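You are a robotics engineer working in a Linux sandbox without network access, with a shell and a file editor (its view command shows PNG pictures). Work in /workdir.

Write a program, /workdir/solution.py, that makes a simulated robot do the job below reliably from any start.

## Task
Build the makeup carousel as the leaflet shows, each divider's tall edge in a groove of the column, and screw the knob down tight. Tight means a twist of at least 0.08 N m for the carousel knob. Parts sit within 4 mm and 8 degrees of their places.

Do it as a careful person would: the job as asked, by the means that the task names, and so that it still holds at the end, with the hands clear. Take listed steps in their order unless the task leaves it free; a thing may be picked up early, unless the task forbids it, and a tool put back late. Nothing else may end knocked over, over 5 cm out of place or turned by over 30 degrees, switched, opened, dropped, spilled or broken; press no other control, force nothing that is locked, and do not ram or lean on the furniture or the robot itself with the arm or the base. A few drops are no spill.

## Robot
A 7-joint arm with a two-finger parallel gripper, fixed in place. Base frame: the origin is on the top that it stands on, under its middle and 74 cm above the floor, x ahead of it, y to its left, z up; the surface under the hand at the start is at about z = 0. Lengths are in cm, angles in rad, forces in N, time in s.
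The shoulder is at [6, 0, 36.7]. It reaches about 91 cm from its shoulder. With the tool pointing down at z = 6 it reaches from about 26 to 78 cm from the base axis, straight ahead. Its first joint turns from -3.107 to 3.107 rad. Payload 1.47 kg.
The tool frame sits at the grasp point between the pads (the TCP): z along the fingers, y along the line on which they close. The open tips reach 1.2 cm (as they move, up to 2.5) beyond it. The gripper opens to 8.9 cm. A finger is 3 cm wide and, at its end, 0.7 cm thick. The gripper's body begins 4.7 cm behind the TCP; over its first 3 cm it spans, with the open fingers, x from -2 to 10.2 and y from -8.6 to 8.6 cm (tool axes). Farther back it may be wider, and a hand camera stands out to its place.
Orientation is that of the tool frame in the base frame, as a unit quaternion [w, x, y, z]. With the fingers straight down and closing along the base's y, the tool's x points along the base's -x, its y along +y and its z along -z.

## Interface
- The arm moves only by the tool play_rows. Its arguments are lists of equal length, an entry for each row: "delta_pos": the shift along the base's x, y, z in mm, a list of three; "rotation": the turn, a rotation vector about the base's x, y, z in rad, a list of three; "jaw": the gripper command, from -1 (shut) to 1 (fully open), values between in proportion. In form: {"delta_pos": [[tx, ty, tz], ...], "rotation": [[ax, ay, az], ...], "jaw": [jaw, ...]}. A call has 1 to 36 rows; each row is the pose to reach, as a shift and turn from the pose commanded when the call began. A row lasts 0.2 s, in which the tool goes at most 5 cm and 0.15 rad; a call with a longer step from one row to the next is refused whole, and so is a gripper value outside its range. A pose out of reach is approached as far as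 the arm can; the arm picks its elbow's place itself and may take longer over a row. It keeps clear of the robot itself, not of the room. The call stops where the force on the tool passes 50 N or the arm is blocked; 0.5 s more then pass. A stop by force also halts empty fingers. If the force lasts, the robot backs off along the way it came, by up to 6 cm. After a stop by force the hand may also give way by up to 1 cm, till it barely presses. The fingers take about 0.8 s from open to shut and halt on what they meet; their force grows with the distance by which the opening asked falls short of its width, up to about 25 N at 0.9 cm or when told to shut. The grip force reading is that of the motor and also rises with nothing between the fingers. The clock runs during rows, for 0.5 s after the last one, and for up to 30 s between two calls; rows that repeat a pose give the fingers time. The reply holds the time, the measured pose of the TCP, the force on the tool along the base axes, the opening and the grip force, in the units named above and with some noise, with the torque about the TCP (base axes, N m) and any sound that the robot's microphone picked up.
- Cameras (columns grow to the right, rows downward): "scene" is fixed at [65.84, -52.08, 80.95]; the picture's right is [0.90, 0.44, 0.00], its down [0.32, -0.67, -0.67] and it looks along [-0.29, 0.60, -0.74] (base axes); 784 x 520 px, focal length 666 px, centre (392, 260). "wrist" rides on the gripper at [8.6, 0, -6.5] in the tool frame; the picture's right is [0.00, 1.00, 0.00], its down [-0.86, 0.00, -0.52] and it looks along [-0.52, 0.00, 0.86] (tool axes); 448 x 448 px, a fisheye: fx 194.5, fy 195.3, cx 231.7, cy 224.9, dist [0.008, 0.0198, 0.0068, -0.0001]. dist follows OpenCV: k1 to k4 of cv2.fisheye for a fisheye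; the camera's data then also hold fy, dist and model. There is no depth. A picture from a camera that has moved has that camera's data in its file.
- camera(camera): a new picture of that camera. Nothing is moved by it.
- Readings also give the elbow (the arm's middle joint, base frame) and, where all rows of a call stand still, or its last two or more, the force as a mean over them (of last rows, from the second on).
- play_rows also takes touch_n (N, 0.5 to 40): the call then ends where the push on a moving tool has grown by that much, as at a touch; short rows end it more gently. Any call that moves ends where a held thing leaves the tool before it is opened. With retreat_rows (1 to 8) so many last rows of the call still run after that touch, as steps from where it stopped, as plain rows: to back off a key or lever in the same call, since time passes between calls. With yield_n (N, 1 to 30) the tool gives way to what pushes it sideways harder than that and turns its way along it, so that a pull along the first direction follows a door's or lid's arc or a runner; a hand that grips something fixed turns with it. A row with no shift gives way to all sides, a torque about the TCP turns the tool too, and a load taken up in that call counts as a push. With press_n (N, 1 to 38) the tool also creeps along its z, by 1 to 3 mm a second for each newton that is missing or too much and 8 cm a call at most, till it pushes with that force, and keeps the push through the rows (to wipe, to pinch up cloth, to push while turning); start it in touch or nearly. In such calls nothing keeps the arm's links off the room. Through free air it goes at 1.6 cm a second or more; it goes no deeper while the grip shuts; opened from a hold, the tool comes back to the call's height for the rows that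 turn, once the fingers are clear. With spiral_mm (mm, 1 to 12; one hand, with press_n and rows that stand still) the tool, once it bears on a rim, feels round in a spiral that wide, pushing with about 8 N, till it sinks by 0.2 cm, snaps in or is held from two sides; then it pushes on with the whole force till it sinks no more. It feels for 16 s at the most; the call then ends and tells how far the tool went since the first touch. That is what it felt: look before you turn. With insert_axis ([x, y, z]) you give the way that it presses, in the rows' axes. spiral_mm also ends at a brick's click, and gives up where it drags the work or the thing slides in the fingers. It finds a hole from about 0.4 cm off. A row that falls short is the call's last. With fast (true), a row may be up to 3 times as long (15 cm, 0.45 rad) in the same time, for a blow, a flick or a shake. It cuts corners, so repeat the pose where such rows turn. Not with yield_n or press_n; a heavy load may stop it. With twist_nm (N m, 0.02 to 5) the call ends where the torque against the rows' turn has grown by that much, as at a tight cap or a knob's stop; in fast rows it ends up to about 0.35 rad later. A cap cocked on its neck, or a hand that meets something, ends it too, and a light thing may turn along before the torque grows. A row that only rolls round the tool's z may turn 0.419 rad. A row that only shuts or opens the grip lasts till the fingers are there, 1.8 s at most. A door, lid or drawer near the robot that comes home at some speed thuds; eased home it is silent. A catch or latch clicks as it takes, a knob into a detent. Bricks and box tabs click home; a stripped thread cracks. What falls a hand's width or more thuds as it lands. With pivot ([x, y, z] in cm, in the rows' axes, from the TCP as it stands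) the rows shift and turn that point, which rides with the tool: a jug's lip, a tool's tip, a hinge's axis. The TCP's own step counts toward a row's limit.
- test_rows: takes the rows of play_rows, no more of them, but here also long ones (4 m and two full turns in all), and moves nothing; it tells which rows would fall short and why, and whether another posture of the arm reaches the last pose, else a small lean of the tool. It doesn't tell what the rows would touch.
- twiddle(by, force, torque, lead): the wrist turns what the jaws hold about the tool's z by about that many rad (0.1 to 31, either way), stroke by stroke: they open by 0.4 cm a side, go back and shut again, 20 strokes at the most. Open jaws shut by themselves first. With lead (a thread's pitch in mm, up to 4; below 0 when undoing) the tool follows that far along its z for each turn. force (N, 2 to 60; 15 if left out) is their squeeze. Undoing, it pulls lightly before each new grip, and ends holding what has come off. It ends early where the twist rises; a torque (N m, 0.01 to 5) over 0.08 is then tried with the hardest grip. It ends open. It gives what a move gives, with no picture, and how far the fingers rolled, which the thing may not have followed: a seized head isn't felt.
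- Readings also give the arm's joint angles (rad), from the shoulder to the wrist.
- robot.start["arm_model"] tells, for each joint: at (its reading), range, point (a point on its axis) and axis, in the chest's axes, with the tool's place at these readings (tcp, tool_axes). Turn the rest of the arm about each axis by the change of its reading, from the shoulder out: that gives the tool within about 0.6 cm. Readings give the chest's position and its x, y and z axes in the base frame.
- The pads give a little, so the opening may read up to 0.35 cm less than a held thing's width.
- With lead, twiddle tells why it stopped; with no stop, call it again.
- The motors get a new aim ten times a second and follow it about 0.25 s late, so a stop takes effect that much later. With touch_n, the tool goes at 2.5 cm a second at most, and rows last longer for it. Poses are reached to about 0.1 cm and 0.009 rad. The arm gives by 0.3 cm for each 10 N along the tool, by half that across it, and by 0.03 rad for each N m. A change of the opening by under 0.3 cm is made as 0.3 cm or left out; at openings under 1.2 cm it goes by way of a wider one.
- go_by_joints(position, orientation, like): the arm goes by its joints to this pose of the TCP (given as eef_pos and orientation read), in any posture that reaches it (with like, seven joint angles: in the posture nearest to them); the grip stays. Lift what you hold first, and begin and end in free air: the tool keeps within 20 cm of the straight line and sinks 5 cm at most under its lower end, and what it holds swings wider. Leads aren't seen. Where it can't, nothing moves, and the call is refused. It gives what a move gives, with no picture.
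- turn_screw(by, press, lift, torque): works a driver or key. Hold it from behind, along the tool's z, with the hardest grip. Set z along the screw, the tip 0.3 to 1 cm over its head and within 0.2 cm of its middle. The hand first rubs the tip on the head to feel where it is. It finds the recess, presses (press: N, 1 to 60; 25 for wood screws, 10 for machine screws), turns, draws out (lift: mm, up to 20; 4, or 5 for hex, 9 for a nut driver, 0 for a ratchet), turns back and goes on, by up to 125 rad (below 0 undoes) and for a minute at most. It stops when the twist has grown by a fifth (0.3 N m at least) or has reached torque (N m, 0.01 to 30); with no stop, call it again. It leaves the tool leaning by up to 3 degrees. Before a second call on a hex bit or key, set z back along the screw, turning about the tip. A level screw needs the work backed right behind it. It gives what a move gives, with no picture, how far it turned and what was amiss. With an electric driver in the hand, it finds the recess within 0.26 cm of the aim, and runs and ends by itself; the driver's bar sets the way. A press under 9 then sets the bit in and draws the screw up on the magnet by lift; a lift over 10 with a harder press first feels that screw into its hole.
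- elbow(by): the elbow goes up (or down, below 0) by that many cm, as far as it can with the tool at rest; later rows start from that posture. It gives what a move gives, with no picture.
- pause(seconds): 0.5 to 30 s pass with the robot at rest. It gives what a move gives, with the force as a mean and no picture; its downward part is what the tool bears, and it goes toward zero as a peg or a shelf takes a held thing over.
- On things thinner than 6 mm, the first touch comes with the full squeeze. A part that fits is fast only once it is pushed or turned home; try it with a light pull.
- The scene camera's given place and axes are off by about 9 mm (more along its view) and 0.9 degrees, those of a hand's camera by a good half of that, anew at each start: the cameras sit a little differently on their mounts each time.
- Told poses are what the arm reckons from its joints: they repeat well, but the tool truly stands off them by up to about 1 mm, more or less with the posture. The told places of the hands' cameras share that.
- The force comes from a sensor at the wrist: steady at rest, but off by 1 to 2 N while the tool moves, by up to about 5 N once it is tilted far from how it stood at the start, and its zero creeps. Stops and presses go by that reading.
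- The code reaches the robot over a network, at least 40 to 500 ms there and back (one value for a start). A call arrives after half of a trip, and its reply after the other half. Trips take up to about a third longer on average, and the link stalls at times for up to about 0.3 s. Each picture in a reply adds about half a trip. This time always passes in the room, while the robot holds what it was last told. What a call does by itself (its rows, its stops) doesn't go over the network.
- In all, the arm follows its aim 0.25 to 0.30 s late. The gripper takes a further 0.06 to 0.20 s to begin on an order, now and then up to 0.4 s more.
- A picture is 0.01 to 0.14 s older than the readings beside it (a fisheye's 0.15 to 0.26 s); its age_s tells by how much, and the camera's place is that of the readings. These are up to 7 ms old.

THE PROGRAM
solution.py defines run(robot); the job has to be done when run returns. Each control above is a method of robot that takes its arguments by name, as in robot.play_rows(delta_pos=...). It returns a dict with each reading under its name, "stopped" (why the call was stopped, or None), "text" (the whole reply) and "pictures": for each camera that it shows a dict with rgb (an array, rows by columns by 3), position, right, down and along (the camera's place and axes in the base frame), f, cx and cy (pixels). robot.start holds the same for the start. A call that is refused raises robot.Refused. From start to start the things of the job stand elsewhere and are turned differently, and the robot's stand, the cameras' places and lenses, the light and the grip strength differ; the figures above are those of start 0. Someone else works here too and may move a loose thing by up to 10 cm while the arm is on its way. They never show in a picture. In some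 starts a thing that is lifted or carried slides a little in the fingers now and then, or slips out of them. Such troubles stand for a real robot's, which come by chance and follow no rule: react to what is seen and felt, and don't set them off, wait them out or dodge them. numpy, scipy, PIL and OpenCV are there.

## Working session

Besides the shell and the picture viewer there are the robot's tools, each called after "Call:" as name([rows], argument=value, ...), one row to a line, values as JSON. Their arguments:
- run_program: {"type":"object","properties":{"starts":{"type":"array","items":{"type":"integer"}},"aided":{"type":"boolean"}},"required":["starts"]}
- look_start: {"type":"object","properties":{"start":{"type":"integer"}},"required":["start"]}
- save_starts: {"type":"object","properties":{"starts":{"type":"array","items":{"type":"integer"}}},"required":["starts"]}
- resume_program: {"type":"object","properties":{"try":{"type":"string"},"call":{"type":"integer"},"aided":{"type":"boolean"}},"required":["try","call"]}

Start 0 reads:
time_s: 0.0
eef_pos: [45.22, -10.01, 31.96]
orientation: [0.0, 0.0, 1.0, 0.001]
wrist_force: [0.0, 0.0, 0.0]
moment: [0.0, 0.0, 0.0]
width: 8.88
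grasp_force: 0.0
joint angles: [-1.798, -0.941, 1.194, 2.211, 0.859, 1.457, 2.192]
elbow: [15.8, 20.9, 55.51]
chest position: [-0.0, -0.01, 36.7]
chest axes: [[1.0, 0.0, 0.0], [0.0, 1.0, 0.0], [0.0, 0.0, 1.0]]
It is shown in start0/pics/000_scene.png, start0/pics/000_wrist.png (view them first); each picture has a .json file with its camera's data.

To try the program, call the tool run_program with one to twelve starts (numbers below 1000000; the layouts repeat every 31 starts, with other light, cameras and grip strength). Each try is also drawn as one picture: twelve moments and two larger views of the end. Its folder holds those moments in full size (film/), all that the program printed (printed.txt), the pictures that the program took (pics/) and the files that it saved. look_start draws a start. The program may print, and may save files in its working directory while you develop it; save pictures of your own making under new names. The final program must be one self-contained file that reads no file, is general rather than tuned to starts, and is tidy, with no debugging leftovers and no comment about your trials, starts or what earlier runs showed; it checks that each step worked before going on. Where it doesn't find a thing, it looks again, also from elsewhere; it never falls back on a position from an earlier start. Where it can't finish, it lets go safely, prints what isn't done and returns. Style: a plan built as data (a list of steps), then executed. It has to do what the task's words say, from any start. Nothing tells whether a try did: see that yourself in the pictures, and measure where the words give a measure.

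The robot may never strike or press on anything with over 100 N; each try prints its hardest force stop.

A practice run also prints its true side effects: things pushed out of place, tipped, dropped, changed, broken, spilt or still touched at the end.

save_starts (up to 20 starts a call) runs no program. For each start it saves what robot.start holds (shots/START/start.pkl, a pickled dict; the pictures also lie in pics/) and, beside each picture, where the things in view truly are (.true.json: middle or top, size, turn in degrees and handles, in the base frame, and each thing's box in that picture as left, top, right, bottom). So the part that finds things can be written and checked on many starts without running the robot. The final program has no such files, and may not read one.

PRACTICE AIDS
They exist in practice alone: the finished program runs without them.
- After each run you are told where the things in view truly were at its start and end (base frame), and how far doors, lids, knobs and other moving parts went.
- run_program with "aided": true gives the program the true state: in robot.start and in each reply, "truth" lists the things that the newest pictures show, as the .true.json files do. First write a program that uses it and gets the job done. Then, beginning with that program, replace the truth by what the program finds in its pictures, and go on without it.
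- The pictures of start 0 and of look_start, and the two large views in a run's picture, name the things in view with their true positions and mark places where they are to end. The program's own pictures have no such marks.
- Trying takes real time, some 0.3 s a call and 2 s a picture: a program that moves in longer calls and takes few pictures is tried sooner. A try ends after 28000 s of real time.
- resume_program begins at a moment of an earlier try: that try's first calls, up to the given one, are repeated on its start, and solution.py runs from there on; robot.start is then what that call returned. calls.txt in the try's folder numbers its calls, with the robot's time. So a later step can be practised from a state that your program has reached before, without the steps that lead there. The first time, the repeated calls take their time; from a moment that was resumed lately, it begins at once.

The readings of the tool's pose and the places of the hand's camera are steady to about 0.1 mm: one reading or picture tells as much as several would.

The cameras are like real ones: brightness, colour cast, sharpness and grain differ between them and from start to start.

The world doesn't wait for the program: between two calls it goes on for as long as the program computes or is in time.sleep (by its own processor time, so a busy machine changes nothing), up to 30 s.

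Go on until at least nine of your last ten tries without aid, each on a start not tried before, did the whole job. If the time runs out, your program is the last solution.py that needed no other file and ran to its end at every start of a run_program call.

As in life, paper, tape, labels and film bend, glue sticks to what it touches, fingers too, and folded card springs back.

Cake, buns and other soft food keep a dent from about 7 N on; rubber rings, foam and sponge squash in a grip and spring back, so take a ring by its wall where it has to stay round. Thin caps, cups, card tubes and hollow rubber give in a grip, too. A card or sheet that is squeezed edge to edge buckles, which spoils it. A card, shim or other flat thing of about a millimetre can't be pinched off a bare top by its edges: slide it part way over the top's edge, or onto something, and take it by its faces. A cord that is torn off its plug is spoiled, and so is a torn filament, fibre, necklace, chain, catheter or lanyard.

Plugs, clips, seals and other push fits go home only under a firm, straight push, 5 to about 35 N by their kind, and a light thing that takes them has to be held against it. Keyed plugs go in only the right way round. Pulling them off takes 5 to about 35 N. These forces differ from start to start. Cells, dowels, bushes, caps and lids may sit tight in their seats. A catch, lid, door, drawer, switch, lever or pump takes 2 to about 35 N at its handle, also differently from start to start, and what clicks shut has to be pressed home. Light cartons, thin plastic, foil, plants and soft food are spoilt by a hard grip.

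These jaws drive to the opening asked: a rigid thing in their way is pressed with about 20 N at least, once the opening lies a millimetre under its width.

```bash
cd /workdir; ls -laR . | head -50; cat start0/pics/*.json; nproc; free -g; python3 -c "import cv2, scipy, numpy; print(cv2.__version__, scipy.__version__, numpy.__version__)"
```

```text
.:
total 16
drwxr-xr-x  4 agent agent 4096 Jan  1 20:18 .
drwxr-xr-x 22 root  root  4096 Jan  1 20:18 ..
drwxr-xr-x  2 agent agent 4096 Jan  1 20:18 pics
drwxr-xr-x  3 agent agent 4096 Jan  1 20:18 start0

./pics:
total 8
drwxr-xr-x 2 agent agent 4096 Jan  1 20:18 .
drwxr-xr-x 4 agent agent 4096 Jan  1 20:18 ..

./start0:
total 12
drwxr-xr-x 3 agent agent 4096 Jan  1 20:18 .
drwxr-xr-x 4 agent agent 4096 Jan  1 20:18 ..
drwxr-xr-x 2 agent agent 4096 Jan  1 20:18 pics

./start0/pics:
total 816
drwxr-xr-x 2 agent agent   4096 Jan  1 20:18 .
drwxr-xr-x 3 agent agent   4096 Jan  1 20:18 ..
-rw-r--r-- 1 agent agent    195 Jan  1  1970 000_scene.json
-rw-r--r-- 1 agent agent 524589 Jan  1  1970 000_scene.png
-rw-r--r-- 1 agent agent    268 Jan  1  1970 000_wrist.json
-rw-r--r-- 1 agent agent 290474 Jan  1  1970 000_wrist.png
{"position": [65.84, -52.08, 80.95], "right": [0.8997, 0.4366, 0.0], "down": [0.3241, -0.6678, -0.6701], "along": [-0.2926, 0.6029, -0.7423], "f": 666.1, "cx": 392.0, "cy": 260.0, "age_s": 0.085}{"position": [36.53, -10.1, 38.39], "right": [0.0005, 1.0, 0.0002], "down": [0.8552, -0.0006, 0.5183], "along": [0.5183, -0.0001, -0.8552], "f": 194.5, "cx": 231.7, "cy": 224.9, "fy": 195.3, "dist": [0.008, 0.0198, 0.0068, -0.0001], "model": "fisheye", "age_s": 0.219}2
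               total        used        free      shared  buff/cache   available
Mem:               3           0           3           0           0           3
Swap:              0           0           0
4.12.0 1.16.1 2.3.5
```

View /workdir/start0/pics/000_scene.png

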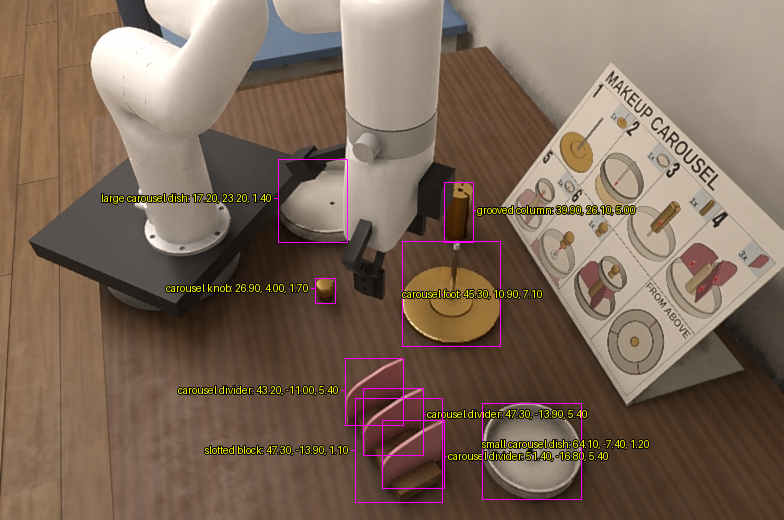

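View /workdir/start0/pics/000_wrist.png

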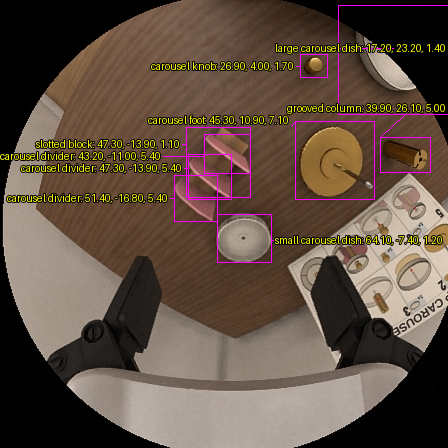

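Call:
save_starts(starts=[0,1,2,3,4,5,6,7,8,9,10,11,12,13,14,15,16,17,18,19])

```text
shots/0: start.pkl, pics/000_scene.true.json, pics/000_wrist.true.json
shots/1: start.pkl, pics/000_scene.true.json, pics/000_wrist.true.json
shots/2: start.pkl, pics/000_scene.true.json, pics/000_wrist.true.json
shots/3: start.pkl, pics/000_scene.true.json, pics/000_wrist.true.json
shots/4: start.pkl, pics/000_scene.true.json, pics/000_wrist.true.json
shots/5: start.pkl, pics/000_scene.true.json, pics/000_wrist.true.json
shots/6: start.pkl, pics/000_scene.true.json, pics/000_wrist.true.json
shots/7: start.pkl, pics/000_scene.true.json, pics/000_wrist.true.json
shots/8: start.pkl, pics/000_scene.true.json, pics/000_wrist.true.json
shots/9: start.pkl, pics/000_scene.true.json, pics/000_wrist.true.json
shots/10: start.pkl, pics/000_scene.true.json, pics/000_wrist.true.json
shots/11: start.pkl, pics/000_scene.true.json, pics/000_wrist.true.json
shots/12: start.pkl, pics/000_scene.true.json, pics/000_wrist.true.json
shots/13: start.pkl, pics/000_scene.true.json, pics/000_wrist.true.json
shots/14: start.pkl, pics/000_scene.true.json, pics/000_wrist.true.json
shots/15: start.pkl, pics/000_scene.true.json, pics/000_wrist.true.json
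shots/16: start.pkl, pics/000_scene.true.json, pics/000_wrist.true.json
shots/17: start.pkl, pics/000_scene.true.json, pics/000_wrist.true.json
shots/18: start.pkl, pics/000_scene.true.json, pics/000_wrist.true.json
shots/19: start.pkl, pics/000_scene.true.json, pics/000_wrist.true.json
```

```bash
cd /workdir; ls -R shots | head -30; cat shots/0/pics/*.true.json; python3 -c "
import pickle
d=pickle.load(open('shots/0/start.pkl','rb'))
for k,v in d.items():
    if k=='pictures':
        for c,p in v.items(): print(c,{a:(b if a!='rgb' else b.shape) for a,b in p.items()})
    else: print(k,v)
"
```

```text
shots:
0
1
10
11
12
13
14
15
16
17
18
19
2
3
4
5
6
7
8
9

shots/0:
pics
start.pkl

shots/0/pics:
000_scene.json
000_scene.png
000_scene.true.json
{"time_s": 0.0, "things": [{"name": "carousel foot", "centre": [45.3, 10.9, 7.1], "size": [15.2, 15.2, 14.3], "yaw": -115.0, "tilt": 0, "foot_top_z": [0.0, 14.3], "box": [402, 241, 500, 346]}, {"name": "large carousel dish", "centre": [17.2, 23.2, 1.4], "size": [19.3, 19.3, 2.8], "yaw": 115.0, "tilt": 0, "foot_top_z": [0.0, 2.8], "box": [278, 159, 347, 242]}, {"name": "grooved column", "centre": [39.9, 26.1, 5.0], "size": [3.9, 4.0, 10.0], "yaw": 6.0, "tilt": 0, "foot_top_z": [0.0, 10.0], "box": [444, 182, 473, 242]}, {"name": "carousel divider", "centre": [43.2, -11.0, 5.4], "size": [8.2, 0.4, 9.6], "yaw": -126.0, "tilt": 0, "foot_top_z": [0.6, 10.2], "box": [345, 358, 403, 425]}, {"name": "carousel divider", "centre": [47.3, -13.9, 5.4], "size": [8.2, 0.4, 9.6], "yaw": -126.0, "tilt": 0, "foot_top_z": [0.6, 10.2], "box": [363, 388, 423, 455]}, {"name": "carousel divider", "centre": [51.4, -16.8, 5.4], "size": [8.2, 0.4, 9.6], "yaw": -126.0, "tilt": 0, "foot_top_z": [0.6, 10.2], "box": [382, 420, 444, 488]}, {"name": "small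 carousel dish", "centre": [64.1, -7.4, 1.2], "size": [12.5, 12.5, 2.4], "yaw": 73.0, "tilt": 0, "foot_top_z": [0.0, 2.4], "box": [482, 403, 581, 499]}, {"name": "carousel knob", "centre": [26.9, 4.0, 1.7], "size": [3.0, 3.0, 3.3], "yaw": -142.0, "tilt": 0, "foot_top_z": [0.0, 3.3], "box": [315, 278, 335, 303]}, {"name": "slotted block", "centre": [47.3, -13.9, 1.1], "size": [15.0, 6.0, 2.2], "yaw": -36.0, "tilt": 0, "foot_top_z": [0.0, 2.2], "box": [355, 398, 442, 502]}]}{"time_s": 0.0, "things": [{"name": "carousel foot", "centre": [45.3, 10.9, 7.1], "size": [15.2, 15.2, 14.3], "yaw": -115.0, "tilt": 0, "foot_top_z": [0.0, 14.3], "box": [295, 121, 374, 199]}, {"name": "large carousel dish", "centre": [17.2, 23.2, 1.4], "size": [19.3, 19.3, 2.8], "yaw": 115.0, "tilt": 0, "foot_top_z": [0.0, 2.8], "box": [338, 5, 449, 114]}, {"name": "grooved column", "centre": [39.9, 26.1, 5.0], "size": [3.9, 4.0, 10.0], "yaw": 6.0, "tilt": 0, "foot_top_z": [0.0, 10.0], "box": [380, 137, 430, 172]}, {"name": "carousel divider", "centre": [43.2, -11.0, 5.4], "size": [8.2, 0.4, 9.6], "yaw": -126.0, "tilt": 0, "foot_top_z": [0.6, 10.2], "box": [204, 134, 250, 173]}, {"name": "carousel divider", "centre": [47.3, -13.9, 5.4], "size": [8.2, 0.4, 9.6], "yaw": -126.0, "tilt": 0, "foot_top_z": [0.6, 10.2], "box": [188, 154, 231, 199]}, {"name": "carousel divider", "centre": [51.4, -16.8, 5.4], "size": [8.2, 0.4, 9.6], "yaw": -126.0, "tilt": 0, "foot_top_z": [0.6, 10.2], "box": [174, 175, 217, 221]}, {"name": "small carousel dish", "centre": [64.1, -7.4, 1.2], "size": [12.5, 12.5, 2.4], "yaw": 73.0, "tilt": 0, "foot_top_z": [0.0, 2.4], "box": [217, 214, 271, 262]}, {"name": "carousel knob", "centre": [26.9, 4.0, 1.7], "size": [3.0, 3.0, 3.3], "yaw": -142.0, "tilt": 0, "foot_top_z": [0.0, 3.3], "box":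 [300, 54, 327, 77]}, {"name": "slotted block", "centre": [47.3, -13.9, 1.1], "size": [15.0, 6.0, 2.2], "yaw": -36.0, "tilt": 0, "foot_top_z": [0.0, 2.2], "box": [186, 127, 250, 197]}]}stopped None
text time_s: 0.0
eef_pos: [45.22, -10.01, 31.96]
orientation: [0.0, 0.0, 1.0, 0.001]
wrist_force: [0.0, 0.0, 0.0]
moment: [0.0, 0.0, 0.0]
width: 8.88
grasp_force: 0.0
joint angles: [-1.798, -0.941, 1.194, 2.211, 0.859, 1.457, 2.192]
elbow: [15.8, 20.9, 55.51]
chest position: [-0.0, -0.01, 36.7]
chest axes: [[1.0, 0.0, 0.0], [0.0, 1.0, 0.0], [0.0, 0.0, 1.0]]
time_s 0.0
eef_pos [45.22, -10.01, 31.96]
orientation [0.0, 0.0, 1.0, 0.001]
wrist_force [0.0, 0.0, 0.0]
moment [0.0, 0.0, 0.0]
width 8.88
grasp_force 0.0
joint angles [-1.798, -0.941, 1.194, 2.211, 0.859, 1.457, 2.192]
elbow [15.8, 20.9, 55.51]
chest position [-0.0, -0.01, 36.7]
chest axes [[1.0, 0.0, 0.0], [0.0, 1.0, 0.0], [0.0, 0.0, 1.0]]
scene {'position': array([ 65.84, -52.08,  80.95]), 'right': array([0.8997, 0.4366, 0.    ]), 'down': array([ 0.3241, -0.6678, -0.6701]), 'along': array([-0.2926,  0.6029, -0.7423]), 'f': 666.1, 'cx': 392.0, 'cy': 260.0, 'age_s': 0.085, 'rgb': (520, 784, 3)}
wrist {'position': array([ 36.53, -10.1 ,  38.39]), 'right': array([5.e-04, 1.e+00, 2.e-04]), 'down': array([ 8.552e-01, -6.000e-04,  5.183e-01]), 'along': array([ 5.183e-01, -1.000e-04, -8.552e-01]), 'f': 194.5, 'cx': 231.7, 'cy': 224.9, 'fy': 195.3, 'dist': array([ 0.008 ,  0.0198,  0.0068, -0.0001]), 'model': 'fisheye', 'age_s': 0.219, 'rgb': (448, 448, 3)}
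arm_model {'at': [-1.79821, -0.94126, 1.19433, 2.21133, 0.85957, 1.4577, 2.19266], 'range': [[-3.05433, 3.05433], [-2.02458, 2.05949], [-3.05433, 3.05433], [-0.05236, 3.15905], [-3.05433, 3.05433], [-1.65806, 3.10669], [-3.05433, 3.05433]], 'point': [[6.0, 0.0, 0.0], [6.0, 0.0, 0.0], [11.34, 23.07, 17.25], [15.84, 20.87, 18.81], [40.75, -3.85, 19.96], [40.75, -3.85, 19.96], [45.18, -10.02, 10.26]], 'axis': [[0.0, 0.0, 1.0], [0.9743, -0.2254, 0.0], [0.1822, 0.7875, 0.5888], [0.4816, 0.4505, -0.7517], [0.5785, -0.8078, -0.1135], [0.8131, 0.5821, 0.0015], [0.0008, 0.0014, -1.0]], 'slides': [False, False, False, False, False, False, False], 'tcp': [45.2, -10.0, -4.72], 'tool_axes': [[-1.0, 0.0006, -0.0008], [0.0006, 1.0, 0.0014], [0.0008, 0.0014, -1.0]]}
```

Call:
save_starts(starts=[20,21,22,23,24,25,26,27,28,29,30,31,32,33,34,35,36,37,38,39])

```text
shots/20: start.pkl, pics/000_scene.true.json, pics/000_wrist.true.json
shots/21: start.pkl, pics/000_scene.true.json, pics/000_wrist.true.json
shots/22: start.pkl, pics/000_scene.true.json, pics/000_wrist.true.json
shots/23: start.pkl, pics/000_scene.true.json, pics/000_wrist.true.json
shots/24: start.pkl, pics/000_scene.true.json, pics/000_wrist.true.json
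shots/25: start.pkl, pics/000_scene.true.json, pics/000_wrist.true.json
shots/26: start.pkl, pics/000_scene.true.json, pics/000_wrist.true.json
shots/27: start.pkl, pics/000_scene.true.json, pics/000_wrist.true.json
shots/28: start.pkl, pics/000_scene.true.json, pics/000_wrist.true.json
shots/29: start.pkl, pics/000_scene.true.json, pics/000_wrist.true.json
shots/30: start.pkl, pics/000_scene.true.json, pics/000_wrist.true.json
shots/31: start.pkl, pics/000_scene.true.json, pics/000_wrist.true.json
shots/32: start.pkl, pics/000_scene.true.json, pics/000_wrist.true.json
shots/33: start.pkl, pics/000_scene.true.json, pics/000_wrist.true.json
shots/34: start.pkl, pics/000_scene.true.json, pics/000_wrist.true.json
shots/35: start.pkl, pics/000_scene.true.json, pics/000_wrist.true.json
shots/36: start.pkl, pics/000_scene.true.json, pics/000_wrist.true.json
shots/37: start.pkl, pics/000_scene.true.json, pics/000_wrist.true.json
shots/38: start.pkl, pics/000_scene.true.json, pics/000_wrist.true.json
shots/39: start.pkl, pics/000_scene.true.json, pics/000_wrist.true.json
```

```bash
cd /workdir; cat > tab.py <<'E'
import json,pickle,sys,numpy as np
for s in range(40):
    try: d=pickle.load(open(f'shots/{s}/start.pkl','rb'))
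    except: continue
    T={}
    for c in ('scene','wrist'):
        t=json.load(open(f'shots/{s}/pics/000_{c}.true.json'))['things']
        for x in t: T[(x['name'],tuple(x['centre']))]=x
    print(s,d['eef_pos'],np.round(d['pictures']['scene']['position']),round(d['pictures']['scene']['f']))
    out=[]
    for (n,c),x in T.items():
        if n=='carousel divider' and any(o.startswith('div') for o in out): continue
        out.append(f"{n.replace('carousel ','')[:5]}({c[0]:.0f},{c[1]:.0f}) {x['size'][0]}x{x['size'][2]} y{x['yaw']:.0f}")
    print('   ',' | '.join(out))
E
python3 tab.py
```

```text
0 [45.22, -10.01, 31.96] [ 66. -52.  81.] 666
    foot(45,11) 15.2x14.3 y-115 | large(17,23) 19.3x2.8 y115 | groov(40,26) 3.9x10.0 y6 | divid(43,-11) 8.2x9.6 y-126 | small(64,-7) 12.5x2.4 y73 | knob(27,4) 3.0x3.3 y-142 | slott(47,-14) 15.0x2.2 y-36
1 [37.01, -22.02, 27.95] [ 28. -55. 133.] 700
    foot(48,-10) 15.2x14.3 y-140 | large(29,5) 19.3x2.8 y134 | groov(42,21) 3.9x10.0 y29 | divid(34,-26) 8.2x9.6 y-98 | small(63,-32) 12.5x2.4 y-73 | knob(27,-17) 3.0x3.3 y-5 | slott(39,-27) 15.0x2.2 y-8
2 [44.61, 29.33, 29.81] [ 34. -23.  97.] 498
    foot(43,13) 15.2x14.3 y121 | large(24,23) 19.3x2.8 y137 | groov(32,37) 3.9x10.0 y35 | divid(36,-7) 8.2x9.6 y-156 | small(57,-1) 12.5x2.4 y42 | knob(25,5) 3.0x3.3 y-131 | leafl(59,33) 42.0x26.5 y-45
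3 [20.25, -31.83, 32.88] [ 13. -30. 107.] 691
    foot(51,-14) 15.2x14.3 y-134 | large(23,-9) 19.3x2.8 y128 | groov(38,-25) 3.9x10.0 y-86 | divid(38,-37) 8.2x9.6 y-138 | small(72,-28) 12.5x2.4 y-163 | knob(55,-2) 3.0x3.3 y12 | slott(41,-40) 15.0x2.2 y-48
4 [45.09, -10.68, 33.5] [ 57. -65.  75.] 569
    foot(52,-2) 15.2x14.3 y53 | large(29,12) 19.3x2.8 y144 | groov(46,26) 3.9x10.0 y80 | divid(54,-23) 8.2x9.6 y-132 | small(66,-14) 12.5x2.4 y140 | knob(36,-5) 3.0x3.3 y-96 | slott(58,-26) 15.0x2.2 y-42 | leafl(70,12) 42.0x26.5 y-43
5 [51.74, -13.36, 27.3] [-11. -20. 104.] 654
    foot(34,-33) 15.2x14.3 y-128 | large(28,-6) 19.3x2.8 y126 | groov(50,-4) 3.9x10.0 y68 | divid(16,-40) 8.2x9.6 y164 | small(43,-57) 12.5x2.4 y10 | knob(46,-18) 3.0x3.3 y84 | leafl(64,-35) 42.0x26.5 y-89
6 [51.27, -14.91, 24.78] [ 30. -78.  72.] 712
    foot(43,1) 15.2x14.3 y-151 | large(22,9) 19.3x2.8 y135 | groov(39,26) 3.9x10.0 y-127 | divid(47,-20) 8.2x9.6 y-133 | small(31,-20) 12.5x2.4 y135 | knob(21,-9) 3.0x3.3 y59 | slott(51,-24) 15.0x2.2 y-43 | leafl(69,11) 42.0x26.5 y-46
7 [37.29, -20.4, 29.71] [ 43. -41. 108.] 571
    foot(31,-20) 15.2x14.3 y-158 | large(38,10) 19.3x2.8 y129 | groov(34,29) 3.9x10.0 y-139 | divid(48,-5) 8.2x9.6 y-149 | small(76,-9) 12.5x2.4 y150 | knob(57,-28) 3.0x3.3 y-72 | slott(51,-10) 15.0x2.2 y-59
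8 [28.63, 29.86, 33.61] [60. -3. 98.] 506
    foot(47,3) 15.2x14.3 y83 | large(24,15) 19.3x2.8 y-176 | groov(29,34) 3.9x10.0 y-142 | divid(69,16) 8.2x9.6 y-86 | small(46,30) 12.5x2.4 y30 | knob(67,5) 3.0x3.3 y69 | leafl(47,52) 42.0x26.5 y0
9 [29.69, -29.3, 24.12] [ 42. -38. 100.] 598
    foot(43,-14) 15.2x14.3 y-44 | large(29,4) 19.3x2.8 y140 | groov(50,2) 3.9x10.0 y-26 | divid(53,-24) 8.2x9.6 y-123 | small(69,-18) 12.5x2.4 y-139 | knob(23,-13) 3.0x3.3 y-15 | slott(57,-26) 15.0x2.2 y-33
10 [47.28, 13.51, 28.67] [ 39. -58.  98.] 617
    foot(34,-26) 15.2x14.3 y40 | large(43,-2) 19.3x2.8 y-131 | groov(58,-9) 3.9x10.0 y31 | divid(56,-21) 8.2x9.6 y-159 | small(75,-18) 12.5x2.4 y45 | knob(65,-40) 3.0x3.3 y150 | leafl(72,12) 42.0x26.5 y-44
11 [47.28, 22.64, 28.11] [69. 13. 95.] 522
    foot(45,30) 15.2x14.3 y-88 | large(21,23) 19.3x2.8 y178 | groov(32,44) 3.9x10.0 y88 | divid(64,28) 8.2x9.6 y-108 | small(46,47) 12.5x2.4 y-12 | knob(40,14) 3.0x3.3 y-131 | slott(68,27) 15.0x2.2 y-18
12 [40.86, -28.64, 34.3] [ 1. 10. 99.] 600
    foot(40,2) 15.2x14.3 y140 | large(25,24) 19.3x2.8 y164 | groov(50,11) 3.9x10.0 y7 | divid(42,-16) 8.2x9.6 y-106 | small(58,-6) 12.5x2.4 y-146 | knob(44,19) 3.0x3.3 y-107 | slott(47,-17) 15.0x2.2 y-16
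13 [29.59, 34.38, 24.94] [ -2.  32. 142.] 714
    foot(19,40) 15.2x14.3 y-87 | large(28,61) 19.3x2.8 y94 | groov(46,56) 3.9x10.0 y-120 | divid(23,26) 8.2x9.6 y-150 | small(45,4) 12.5x2.4 y87 | knob(36,35) 3.0x3.3 y14 | slott(26,22) 15.0x2.2 y-60 | leafl(65,37) 42.0x26.5 y-88
14 [42.13, -29.53, 34.94] [ 50. -39. 104.] 632
    foot(53,9) 15.2x14.3 y-26 | large(25,17) 19.3x2.8 y154 | groov(38,-7) 3.9x10.0 y-100 | divid(50,-14) 8.2x9.6 y-151 | small(74,-13) 12.5x2.4 y-177 | knob(58,-10) 3.0x3.3 y-32 | slott(52,-19) 15.0x2.2 y-61
15 [46.21, -23.94, 26.3] [ 19.  -2. 101.] 615
    foot(50,4) 15.2x14.3 y161 | large(26,15) 19.3x2.8 y121 | groov(47,22) 3.9x10.0 y-57 | divid(55,-20) 8.2x9.6 y-124 | small(70,-6) 12.5x2.4 y-133 | knob(36,-22) 3.0x3.3 y173 | slott(59,-23) 15.0x2.2 y-34
16 [40.66, -27.96, 26.56] [  7.   5. 103.] 695
    foot(52,5) 15.2x14.3 y-111 | large(24,13) 19.3x2.8 y147 | groov(31,29) 3.9x10.0 y-157 | divid(48,-20) 8.2x9.6 y-134 | small(73,-11) 12.5x2.4 y177 | knob(34,2) 3.0x3.3 y100 | slott(51,-24) 15.0x2.2 y-44
17 [47.02, -25.29, 25.11] [ 16.  -1. 101.] 714
    foot(41,-0) 15.2x14.3 y-133 | large(26,12) 19.3x2.8 y142 | groov(41,23) 3.9x10.0 y42 | divid(50,-19) 8.2x9.6 y-100 | small(68,-8) 12.5x2.4 y98 | knob(50,12) 3.0x3.3 y89 | slott(55,-20) 15.0x2.2 y-10
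18 [31.64, 23.24, 25.23] [ 30. -33.  99.] 572
    foot(54,1) 15.2x14.3 y42 | large(29,6) 19.3x2.8 y145 | groov(42,30) 3.9x10.0 y-101 | divid(47,-12) 8.2x9.6 y-137 | small(73,-15) 12.5x2.4 y-92 | knob(37,-13) 3.0x3.3 y27
19 [39.33, -27.67, 34.55] [ 47. -36.  99.] 480
    foot(58,-1) 15.2x14.3 y46 | large(29,8) 19.3x2.8 y157 | groov(42,22) 3.9x10.0 y125 | divid(46,-22) 8.2x9.6 y-109 | small(69,-16) 12.5x2.4 y40 | knob(43,-4) 3.0x3.3 y149 | slott(50,-23) 15.0x2.2 y-19
20 [35.76, -19.07, 30.66] [ 19.  -8. 104.] 714
    foot(53,4) 15.2x14.3 y142 | large(24,13) 19.3x2.8 y146 | groov(38,-1) 3.9x10.0 y32 | divid(53,-18) 8.2x9.6 y-125 | small(71,-12) 12.5x2.4 y-98 | knob(30,-4) 3.0x3.3 y-11 | slott(57,-21) 15.0x2.2 y-35
21 [46.73, 25.87, 30.58] [ 42. -30. 104.] 554
    foot(53,-17) 15.2x14.3 y74 | large(28,-11) 19.3x2.8 y156 | groov(43,12) 3.9x10.0 y-143 | divid(72,-8) 8.2x9.6 y-111 | small(77,6) 12.5x2.4 y-62 | knob(58,7) 3.0x3.3 y-45 | leafl(50,26) 42.0x26.5 y0
22 [45.8, 6.59, 29.05] [ 18. -24. 137.] 714
    foot(56,-5) 15.2x14.3 y-23 | large(37,11) 19.3x2.8 y132 | groov(51,17) 3.9x10.0 y-87 | divid(66,-21) 8.2x9.6 y-171 | small(82,-18) 12.5x2.4 y-59 | knob(48,-25) 3.0x3.3 y-105 | leafl(70,20) 42.0x26.5 y-49
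23 [52.23, -11.15, 25.76] [ 57. -35.  99.] 471
    foot(56,2) 15.2x14.3 y50 | large(37,14) 19.3x2.8 y135 | groov(44,34) 3.9x10.0 y-111 | divid(56,-24) 8.2x9.6 y-114 | small(40,-10) 12.5x2.4 y-32 | knob(47,24) 3.0x3.3 y42 | slott(60,-26) 15.0x2.2 y-24 | leafl(72,21) 42.0x26.5 y-45
24 [52.53, 9.49, 25.59] [ 41. -93. 101.] 714
    foot(50,7) 15.2x14.3 y-16 | large(26,16) 19.3x2.8 y144 | groov(45,28) 3.9x10.0 y-23 | divid(52,-15) 8.2x9.6 y-172 | small(69,-5) 12.5x2.4 y91 | knob(31,-7) 3.0x3.3 y131 | leafl(65,29) 42.0x26.5 y-45 | slott(53,-20) 15.0x2.2 y-82
25 [27.56, 36.24, 34.57] [85. 42. 87.] 711
    foot(36,34) 15.2x14.3 y39 | large(29,8) 19.3x2.8 y-168 | groov(29,52) 3.9x10.0 y-140 | divid(54,39) 8.2x9.6 y-22 | small(45,53) 12.5x2.4 y129 | knob(44,22) 3.0x3.3 y77 | leafl(11,55) 42.0x26.5 y45 | slott(56,43) 15.0x2.2 y68
26 [37.29, 11.85, 26.86] [ 52. -44.  99.] 588
    foot(51,-2) 15.2x14.3 y123 | large(31,11) 19.3x2.8 y135 | groov(57,11) 3.9x10.0 y155 | divid(50,-25) 8.2x9.6 y-109 | small(73,-18) 12.5x2.4 y93 | knob(40,-19) 3.0x3.3 y92 | leafl(74,16) 42.0x26.5 y-49
27 [40.33, -15.36, 34.34] [ 45. -27.  99.] 477
    foot(45,-1) 15.2x14.3 y90 | large(27,19) 19.3x2.8 y121 | groov(58,13) 3.9x10.0 y-148 | divid(51,-20) 8.2x9.6 y-158 | small(64,-13) 12.5x2.4 y140 | knob(48,22) 3.0x3.3 y137 | slott(53,-25) 15.0x2.2 y-68
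28 [-3.14, 40.33, 30.6] [ -0.  36. 104.] 714
    foot(28,53) 15.2x14.3 y70 | large(22,76) 19.3x2.8 y90 | groov(42,61) 3.9x10.0 y12 | divid(23,37) 8.2x9.6 y-166 | small(41,21) 12.5x2.4 y-167 | knob(13,62) 3.0x3.3 y-33 | slott(24,32) 15.0x2.2 y-76
29 [18.76, 36.66, 30.77] [ 36. -55. 116.] 696
    foot(42,25) 15.2x14.3 y132 | large(31,0) 19.3x2.8 y-163 | groov(28,32) 3.9x10.0 y-32 | divid(62,30) 8.2x9.6 y-48 | small(55,47) 12.5x2.4 y4 | knob(21,26) 3.0x3.3 y-115 | leafl(21,48) 42.0x26.5 y49
30 [31.43, 21.39, 24.35] [ 37. -32.  99.] 486
    foot(38,8) 15.2x14.3 y160 | large(16,22) 19.3x2.8 y134 | groov(34,39) 3.9x10.0 y57 | divid(36,-18) 8.2x9.6 y-141 | small(56,-10) 12.5x2.4 y66 | knob(46,19) 3.0x3.3 y-81 | leafl(59,28) 42.0x26.5 y-45
31 [40.67, 18.13, 32.47] [ 32. -27. 103.] 667
    foot(45,11) 15.2x14.3 y-115 | large(17,23) 19.3x2.8 y115 | groov(40,26) 3.9x10.0 y6 | divid(43,-11) 8.2x9.6 y-126 | small(64,-7) 12.5x2.4 y73 | knob(27,4) 3.0x3.3 y-142 | leafl(66,27) 42.0x26.5 y-46
32 [27.12, -36.13, 25.88] [ 44. -44. 100.] 466
    foot(48,-10) 15.2x14.3 y-140 | large(29,5) 19.3x2.8 y134 | groov(42,21) 3.9x10.0 y29 | divid(34,-26) 8.2x9.6 y-98 | small(63,-32) 12.5x2.4 y-73 | knob(27,-17) 3.0x3.3 y-5 | slott(39,-27) 15.0x2.2 y-8
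33 [39.03, 34.85, 27.26] [ 33. -30.  95.] 472
    foot(43,13) 15.2x14.3 y121 | large(24,23) 19.3x2.8 y137 | groov(32,37) 3.9x10.0 y35 | divid(36,-7) 8.2x9.6 y-156 | small(57,-1) 12.5x2.4 y42 | knob(25,5) 3.0x3.3 y-131 | leafl(59,33) 42.0x26.5 y-45
34 [23.21, -37.72, 28.3] [ 41. -62. 104.] 564
    foot(51,-14) 15.2x14.3 y-134 | large(23,-9) 19.3x2.8 y128 | groov(38,-25) 3.9x10.0 y-86 | divid(38,-37) 8.2x9.6 y-138 | small(72,-28) 12.5x2.4 y-163 | knob(55,-2) 3.0x3.3 y12 | slott(41,-40) 15.0x2.2 y-48
35 [44.4, 29.66, 29.64] [ 32. -50. 128.] 682
    foot(52,-2) 15.2x14.3 y53 | large(29,12) 19.3x2.8 y144 | groov(46,26) 3.9x10.0 y80 | divid(54,-23) 8.2x9.6 y-132 | small(66,-14) 12.5x2.4 y140 | knob(36,-5) 3.0x3.3 y-96 | leafl(70,12) 42.0x26.5 y-43
36 [37.81, -27.49, 23.96] [  1. -58. 103.] 485
    foot(34,-33) 15.2x14.3 y-128 | large(28,-6) 19.3x2.8 y126 | groov(50,-4) 3.9x10.0 y68 | divid(16,-40) 8.2x9.6 y164 | small(43,-57) 12.5x2.4 y10 | knob(46,-18) 3.0x3.3 y84 | leafl(64,-35) 42.0x26.5 y-89 | slott(15,-45) 15.0x2.2 y-106
37 [47.56, 5.71, 34.65] [ 29. -38. 101.] 458
    foot(43,1) 15.2x14.3 y-151 | large(22,9) 19.3x2.8 y135 | groov(39,26) 3.9x10.0 y-127 | divid(47,-20) 8.2x9.6 y-133 | small(31,-20) 12.5x2.4 y135 | knob(21,-9) 3.0x3.3 y59 | leafl(69,11) 42.0x26.5 y-46 | slott(51,-24) 15.0x2.2 y-43
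38 [39.95, -23.34, 34.74] [ 42. -30. 111.] 508
    foot(31,-20) 15.2x14.3 y-158 | large(38,10) 19.3x2.8 y129 | groov(34,29) 3.9x10.0 y-139 | divid(48,-5) 8.2x9.6 y-149 | small(76,-9) 12.5x2.4 y150 | knob(57,-28) 3.0x3.3 y-72 | slott(51,-10) 15.0x2.2 y-59
39 [25.01, 26.49, 34.22] [61.  2. 99.] 480
    foot(47,3) 15.2x14.3 y83 | large(24,15) 19.3x2.8 y-176 | groov(29,34) 3.9x10.0 y-142 | divid(69,16) 8.2x9.6 y-86 | small(46,30) 12.5x2.4 y30 | knob(67,5) 3.0x3.3 y69 | leafl(47,52) 42.0x26.5 y0
```

```bash
cd /workdir; mkdir -p tmp; cat > mont.py <<'E'
import sys,cv2,numpy as np
def mont(files,cols,out,scale=1.0,labels=None):
    ims=[cv2.imread(f) if isinstance(f,str) else f for f in files]
    ims=[cv2.resize(i,None,fx=scale,fy=scale,interpolation=cv2.INTER_AREA if scale<1 else cv2.INTER_CUBIC) for i in ims]
    h=max(i.shape[0] for i in ims); w=max(i.shape[1] for i in ims)
    rows=(len(ims)+cols-1)//cols
    M=np.zeros((rows*h,cols*w,3),np.uint8)
    for k,i in enumerate(ims):
        y,x=(k//cols)*h,(k%cols)*w
        M[y:y+i.shape[0],x:x+i.shape[1]]=i
        if labels: cv2.putText(M,str(labels[k]),(x+4,y+16),0,0.55,(0,255,255),1,cv2.LINE_AA)
    cv2.imwrite(out,M)
E
python3 -c "
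from mont import *
mont([f'shots/{s}/pics/000_scene.png' for s in range(1,13)],3,'tmp/m1.png',0.8,list(range(1,13)))
mont([f'shots/{s}/pics/000_scene.png' for s in range(13,25)],3,'tmp/m2.png',0.8,list(range(13,25)))
i=cv2.imread('shots/0/pics/000_scene.png')
cv2.imwrite('tmp/leaf.png',cv2.resize(i[50:420,490:784],None,fx=3.5,fy=3.5,interpolation=cv2.INTER_CUBIC))
"
```

```text
(no output)
```

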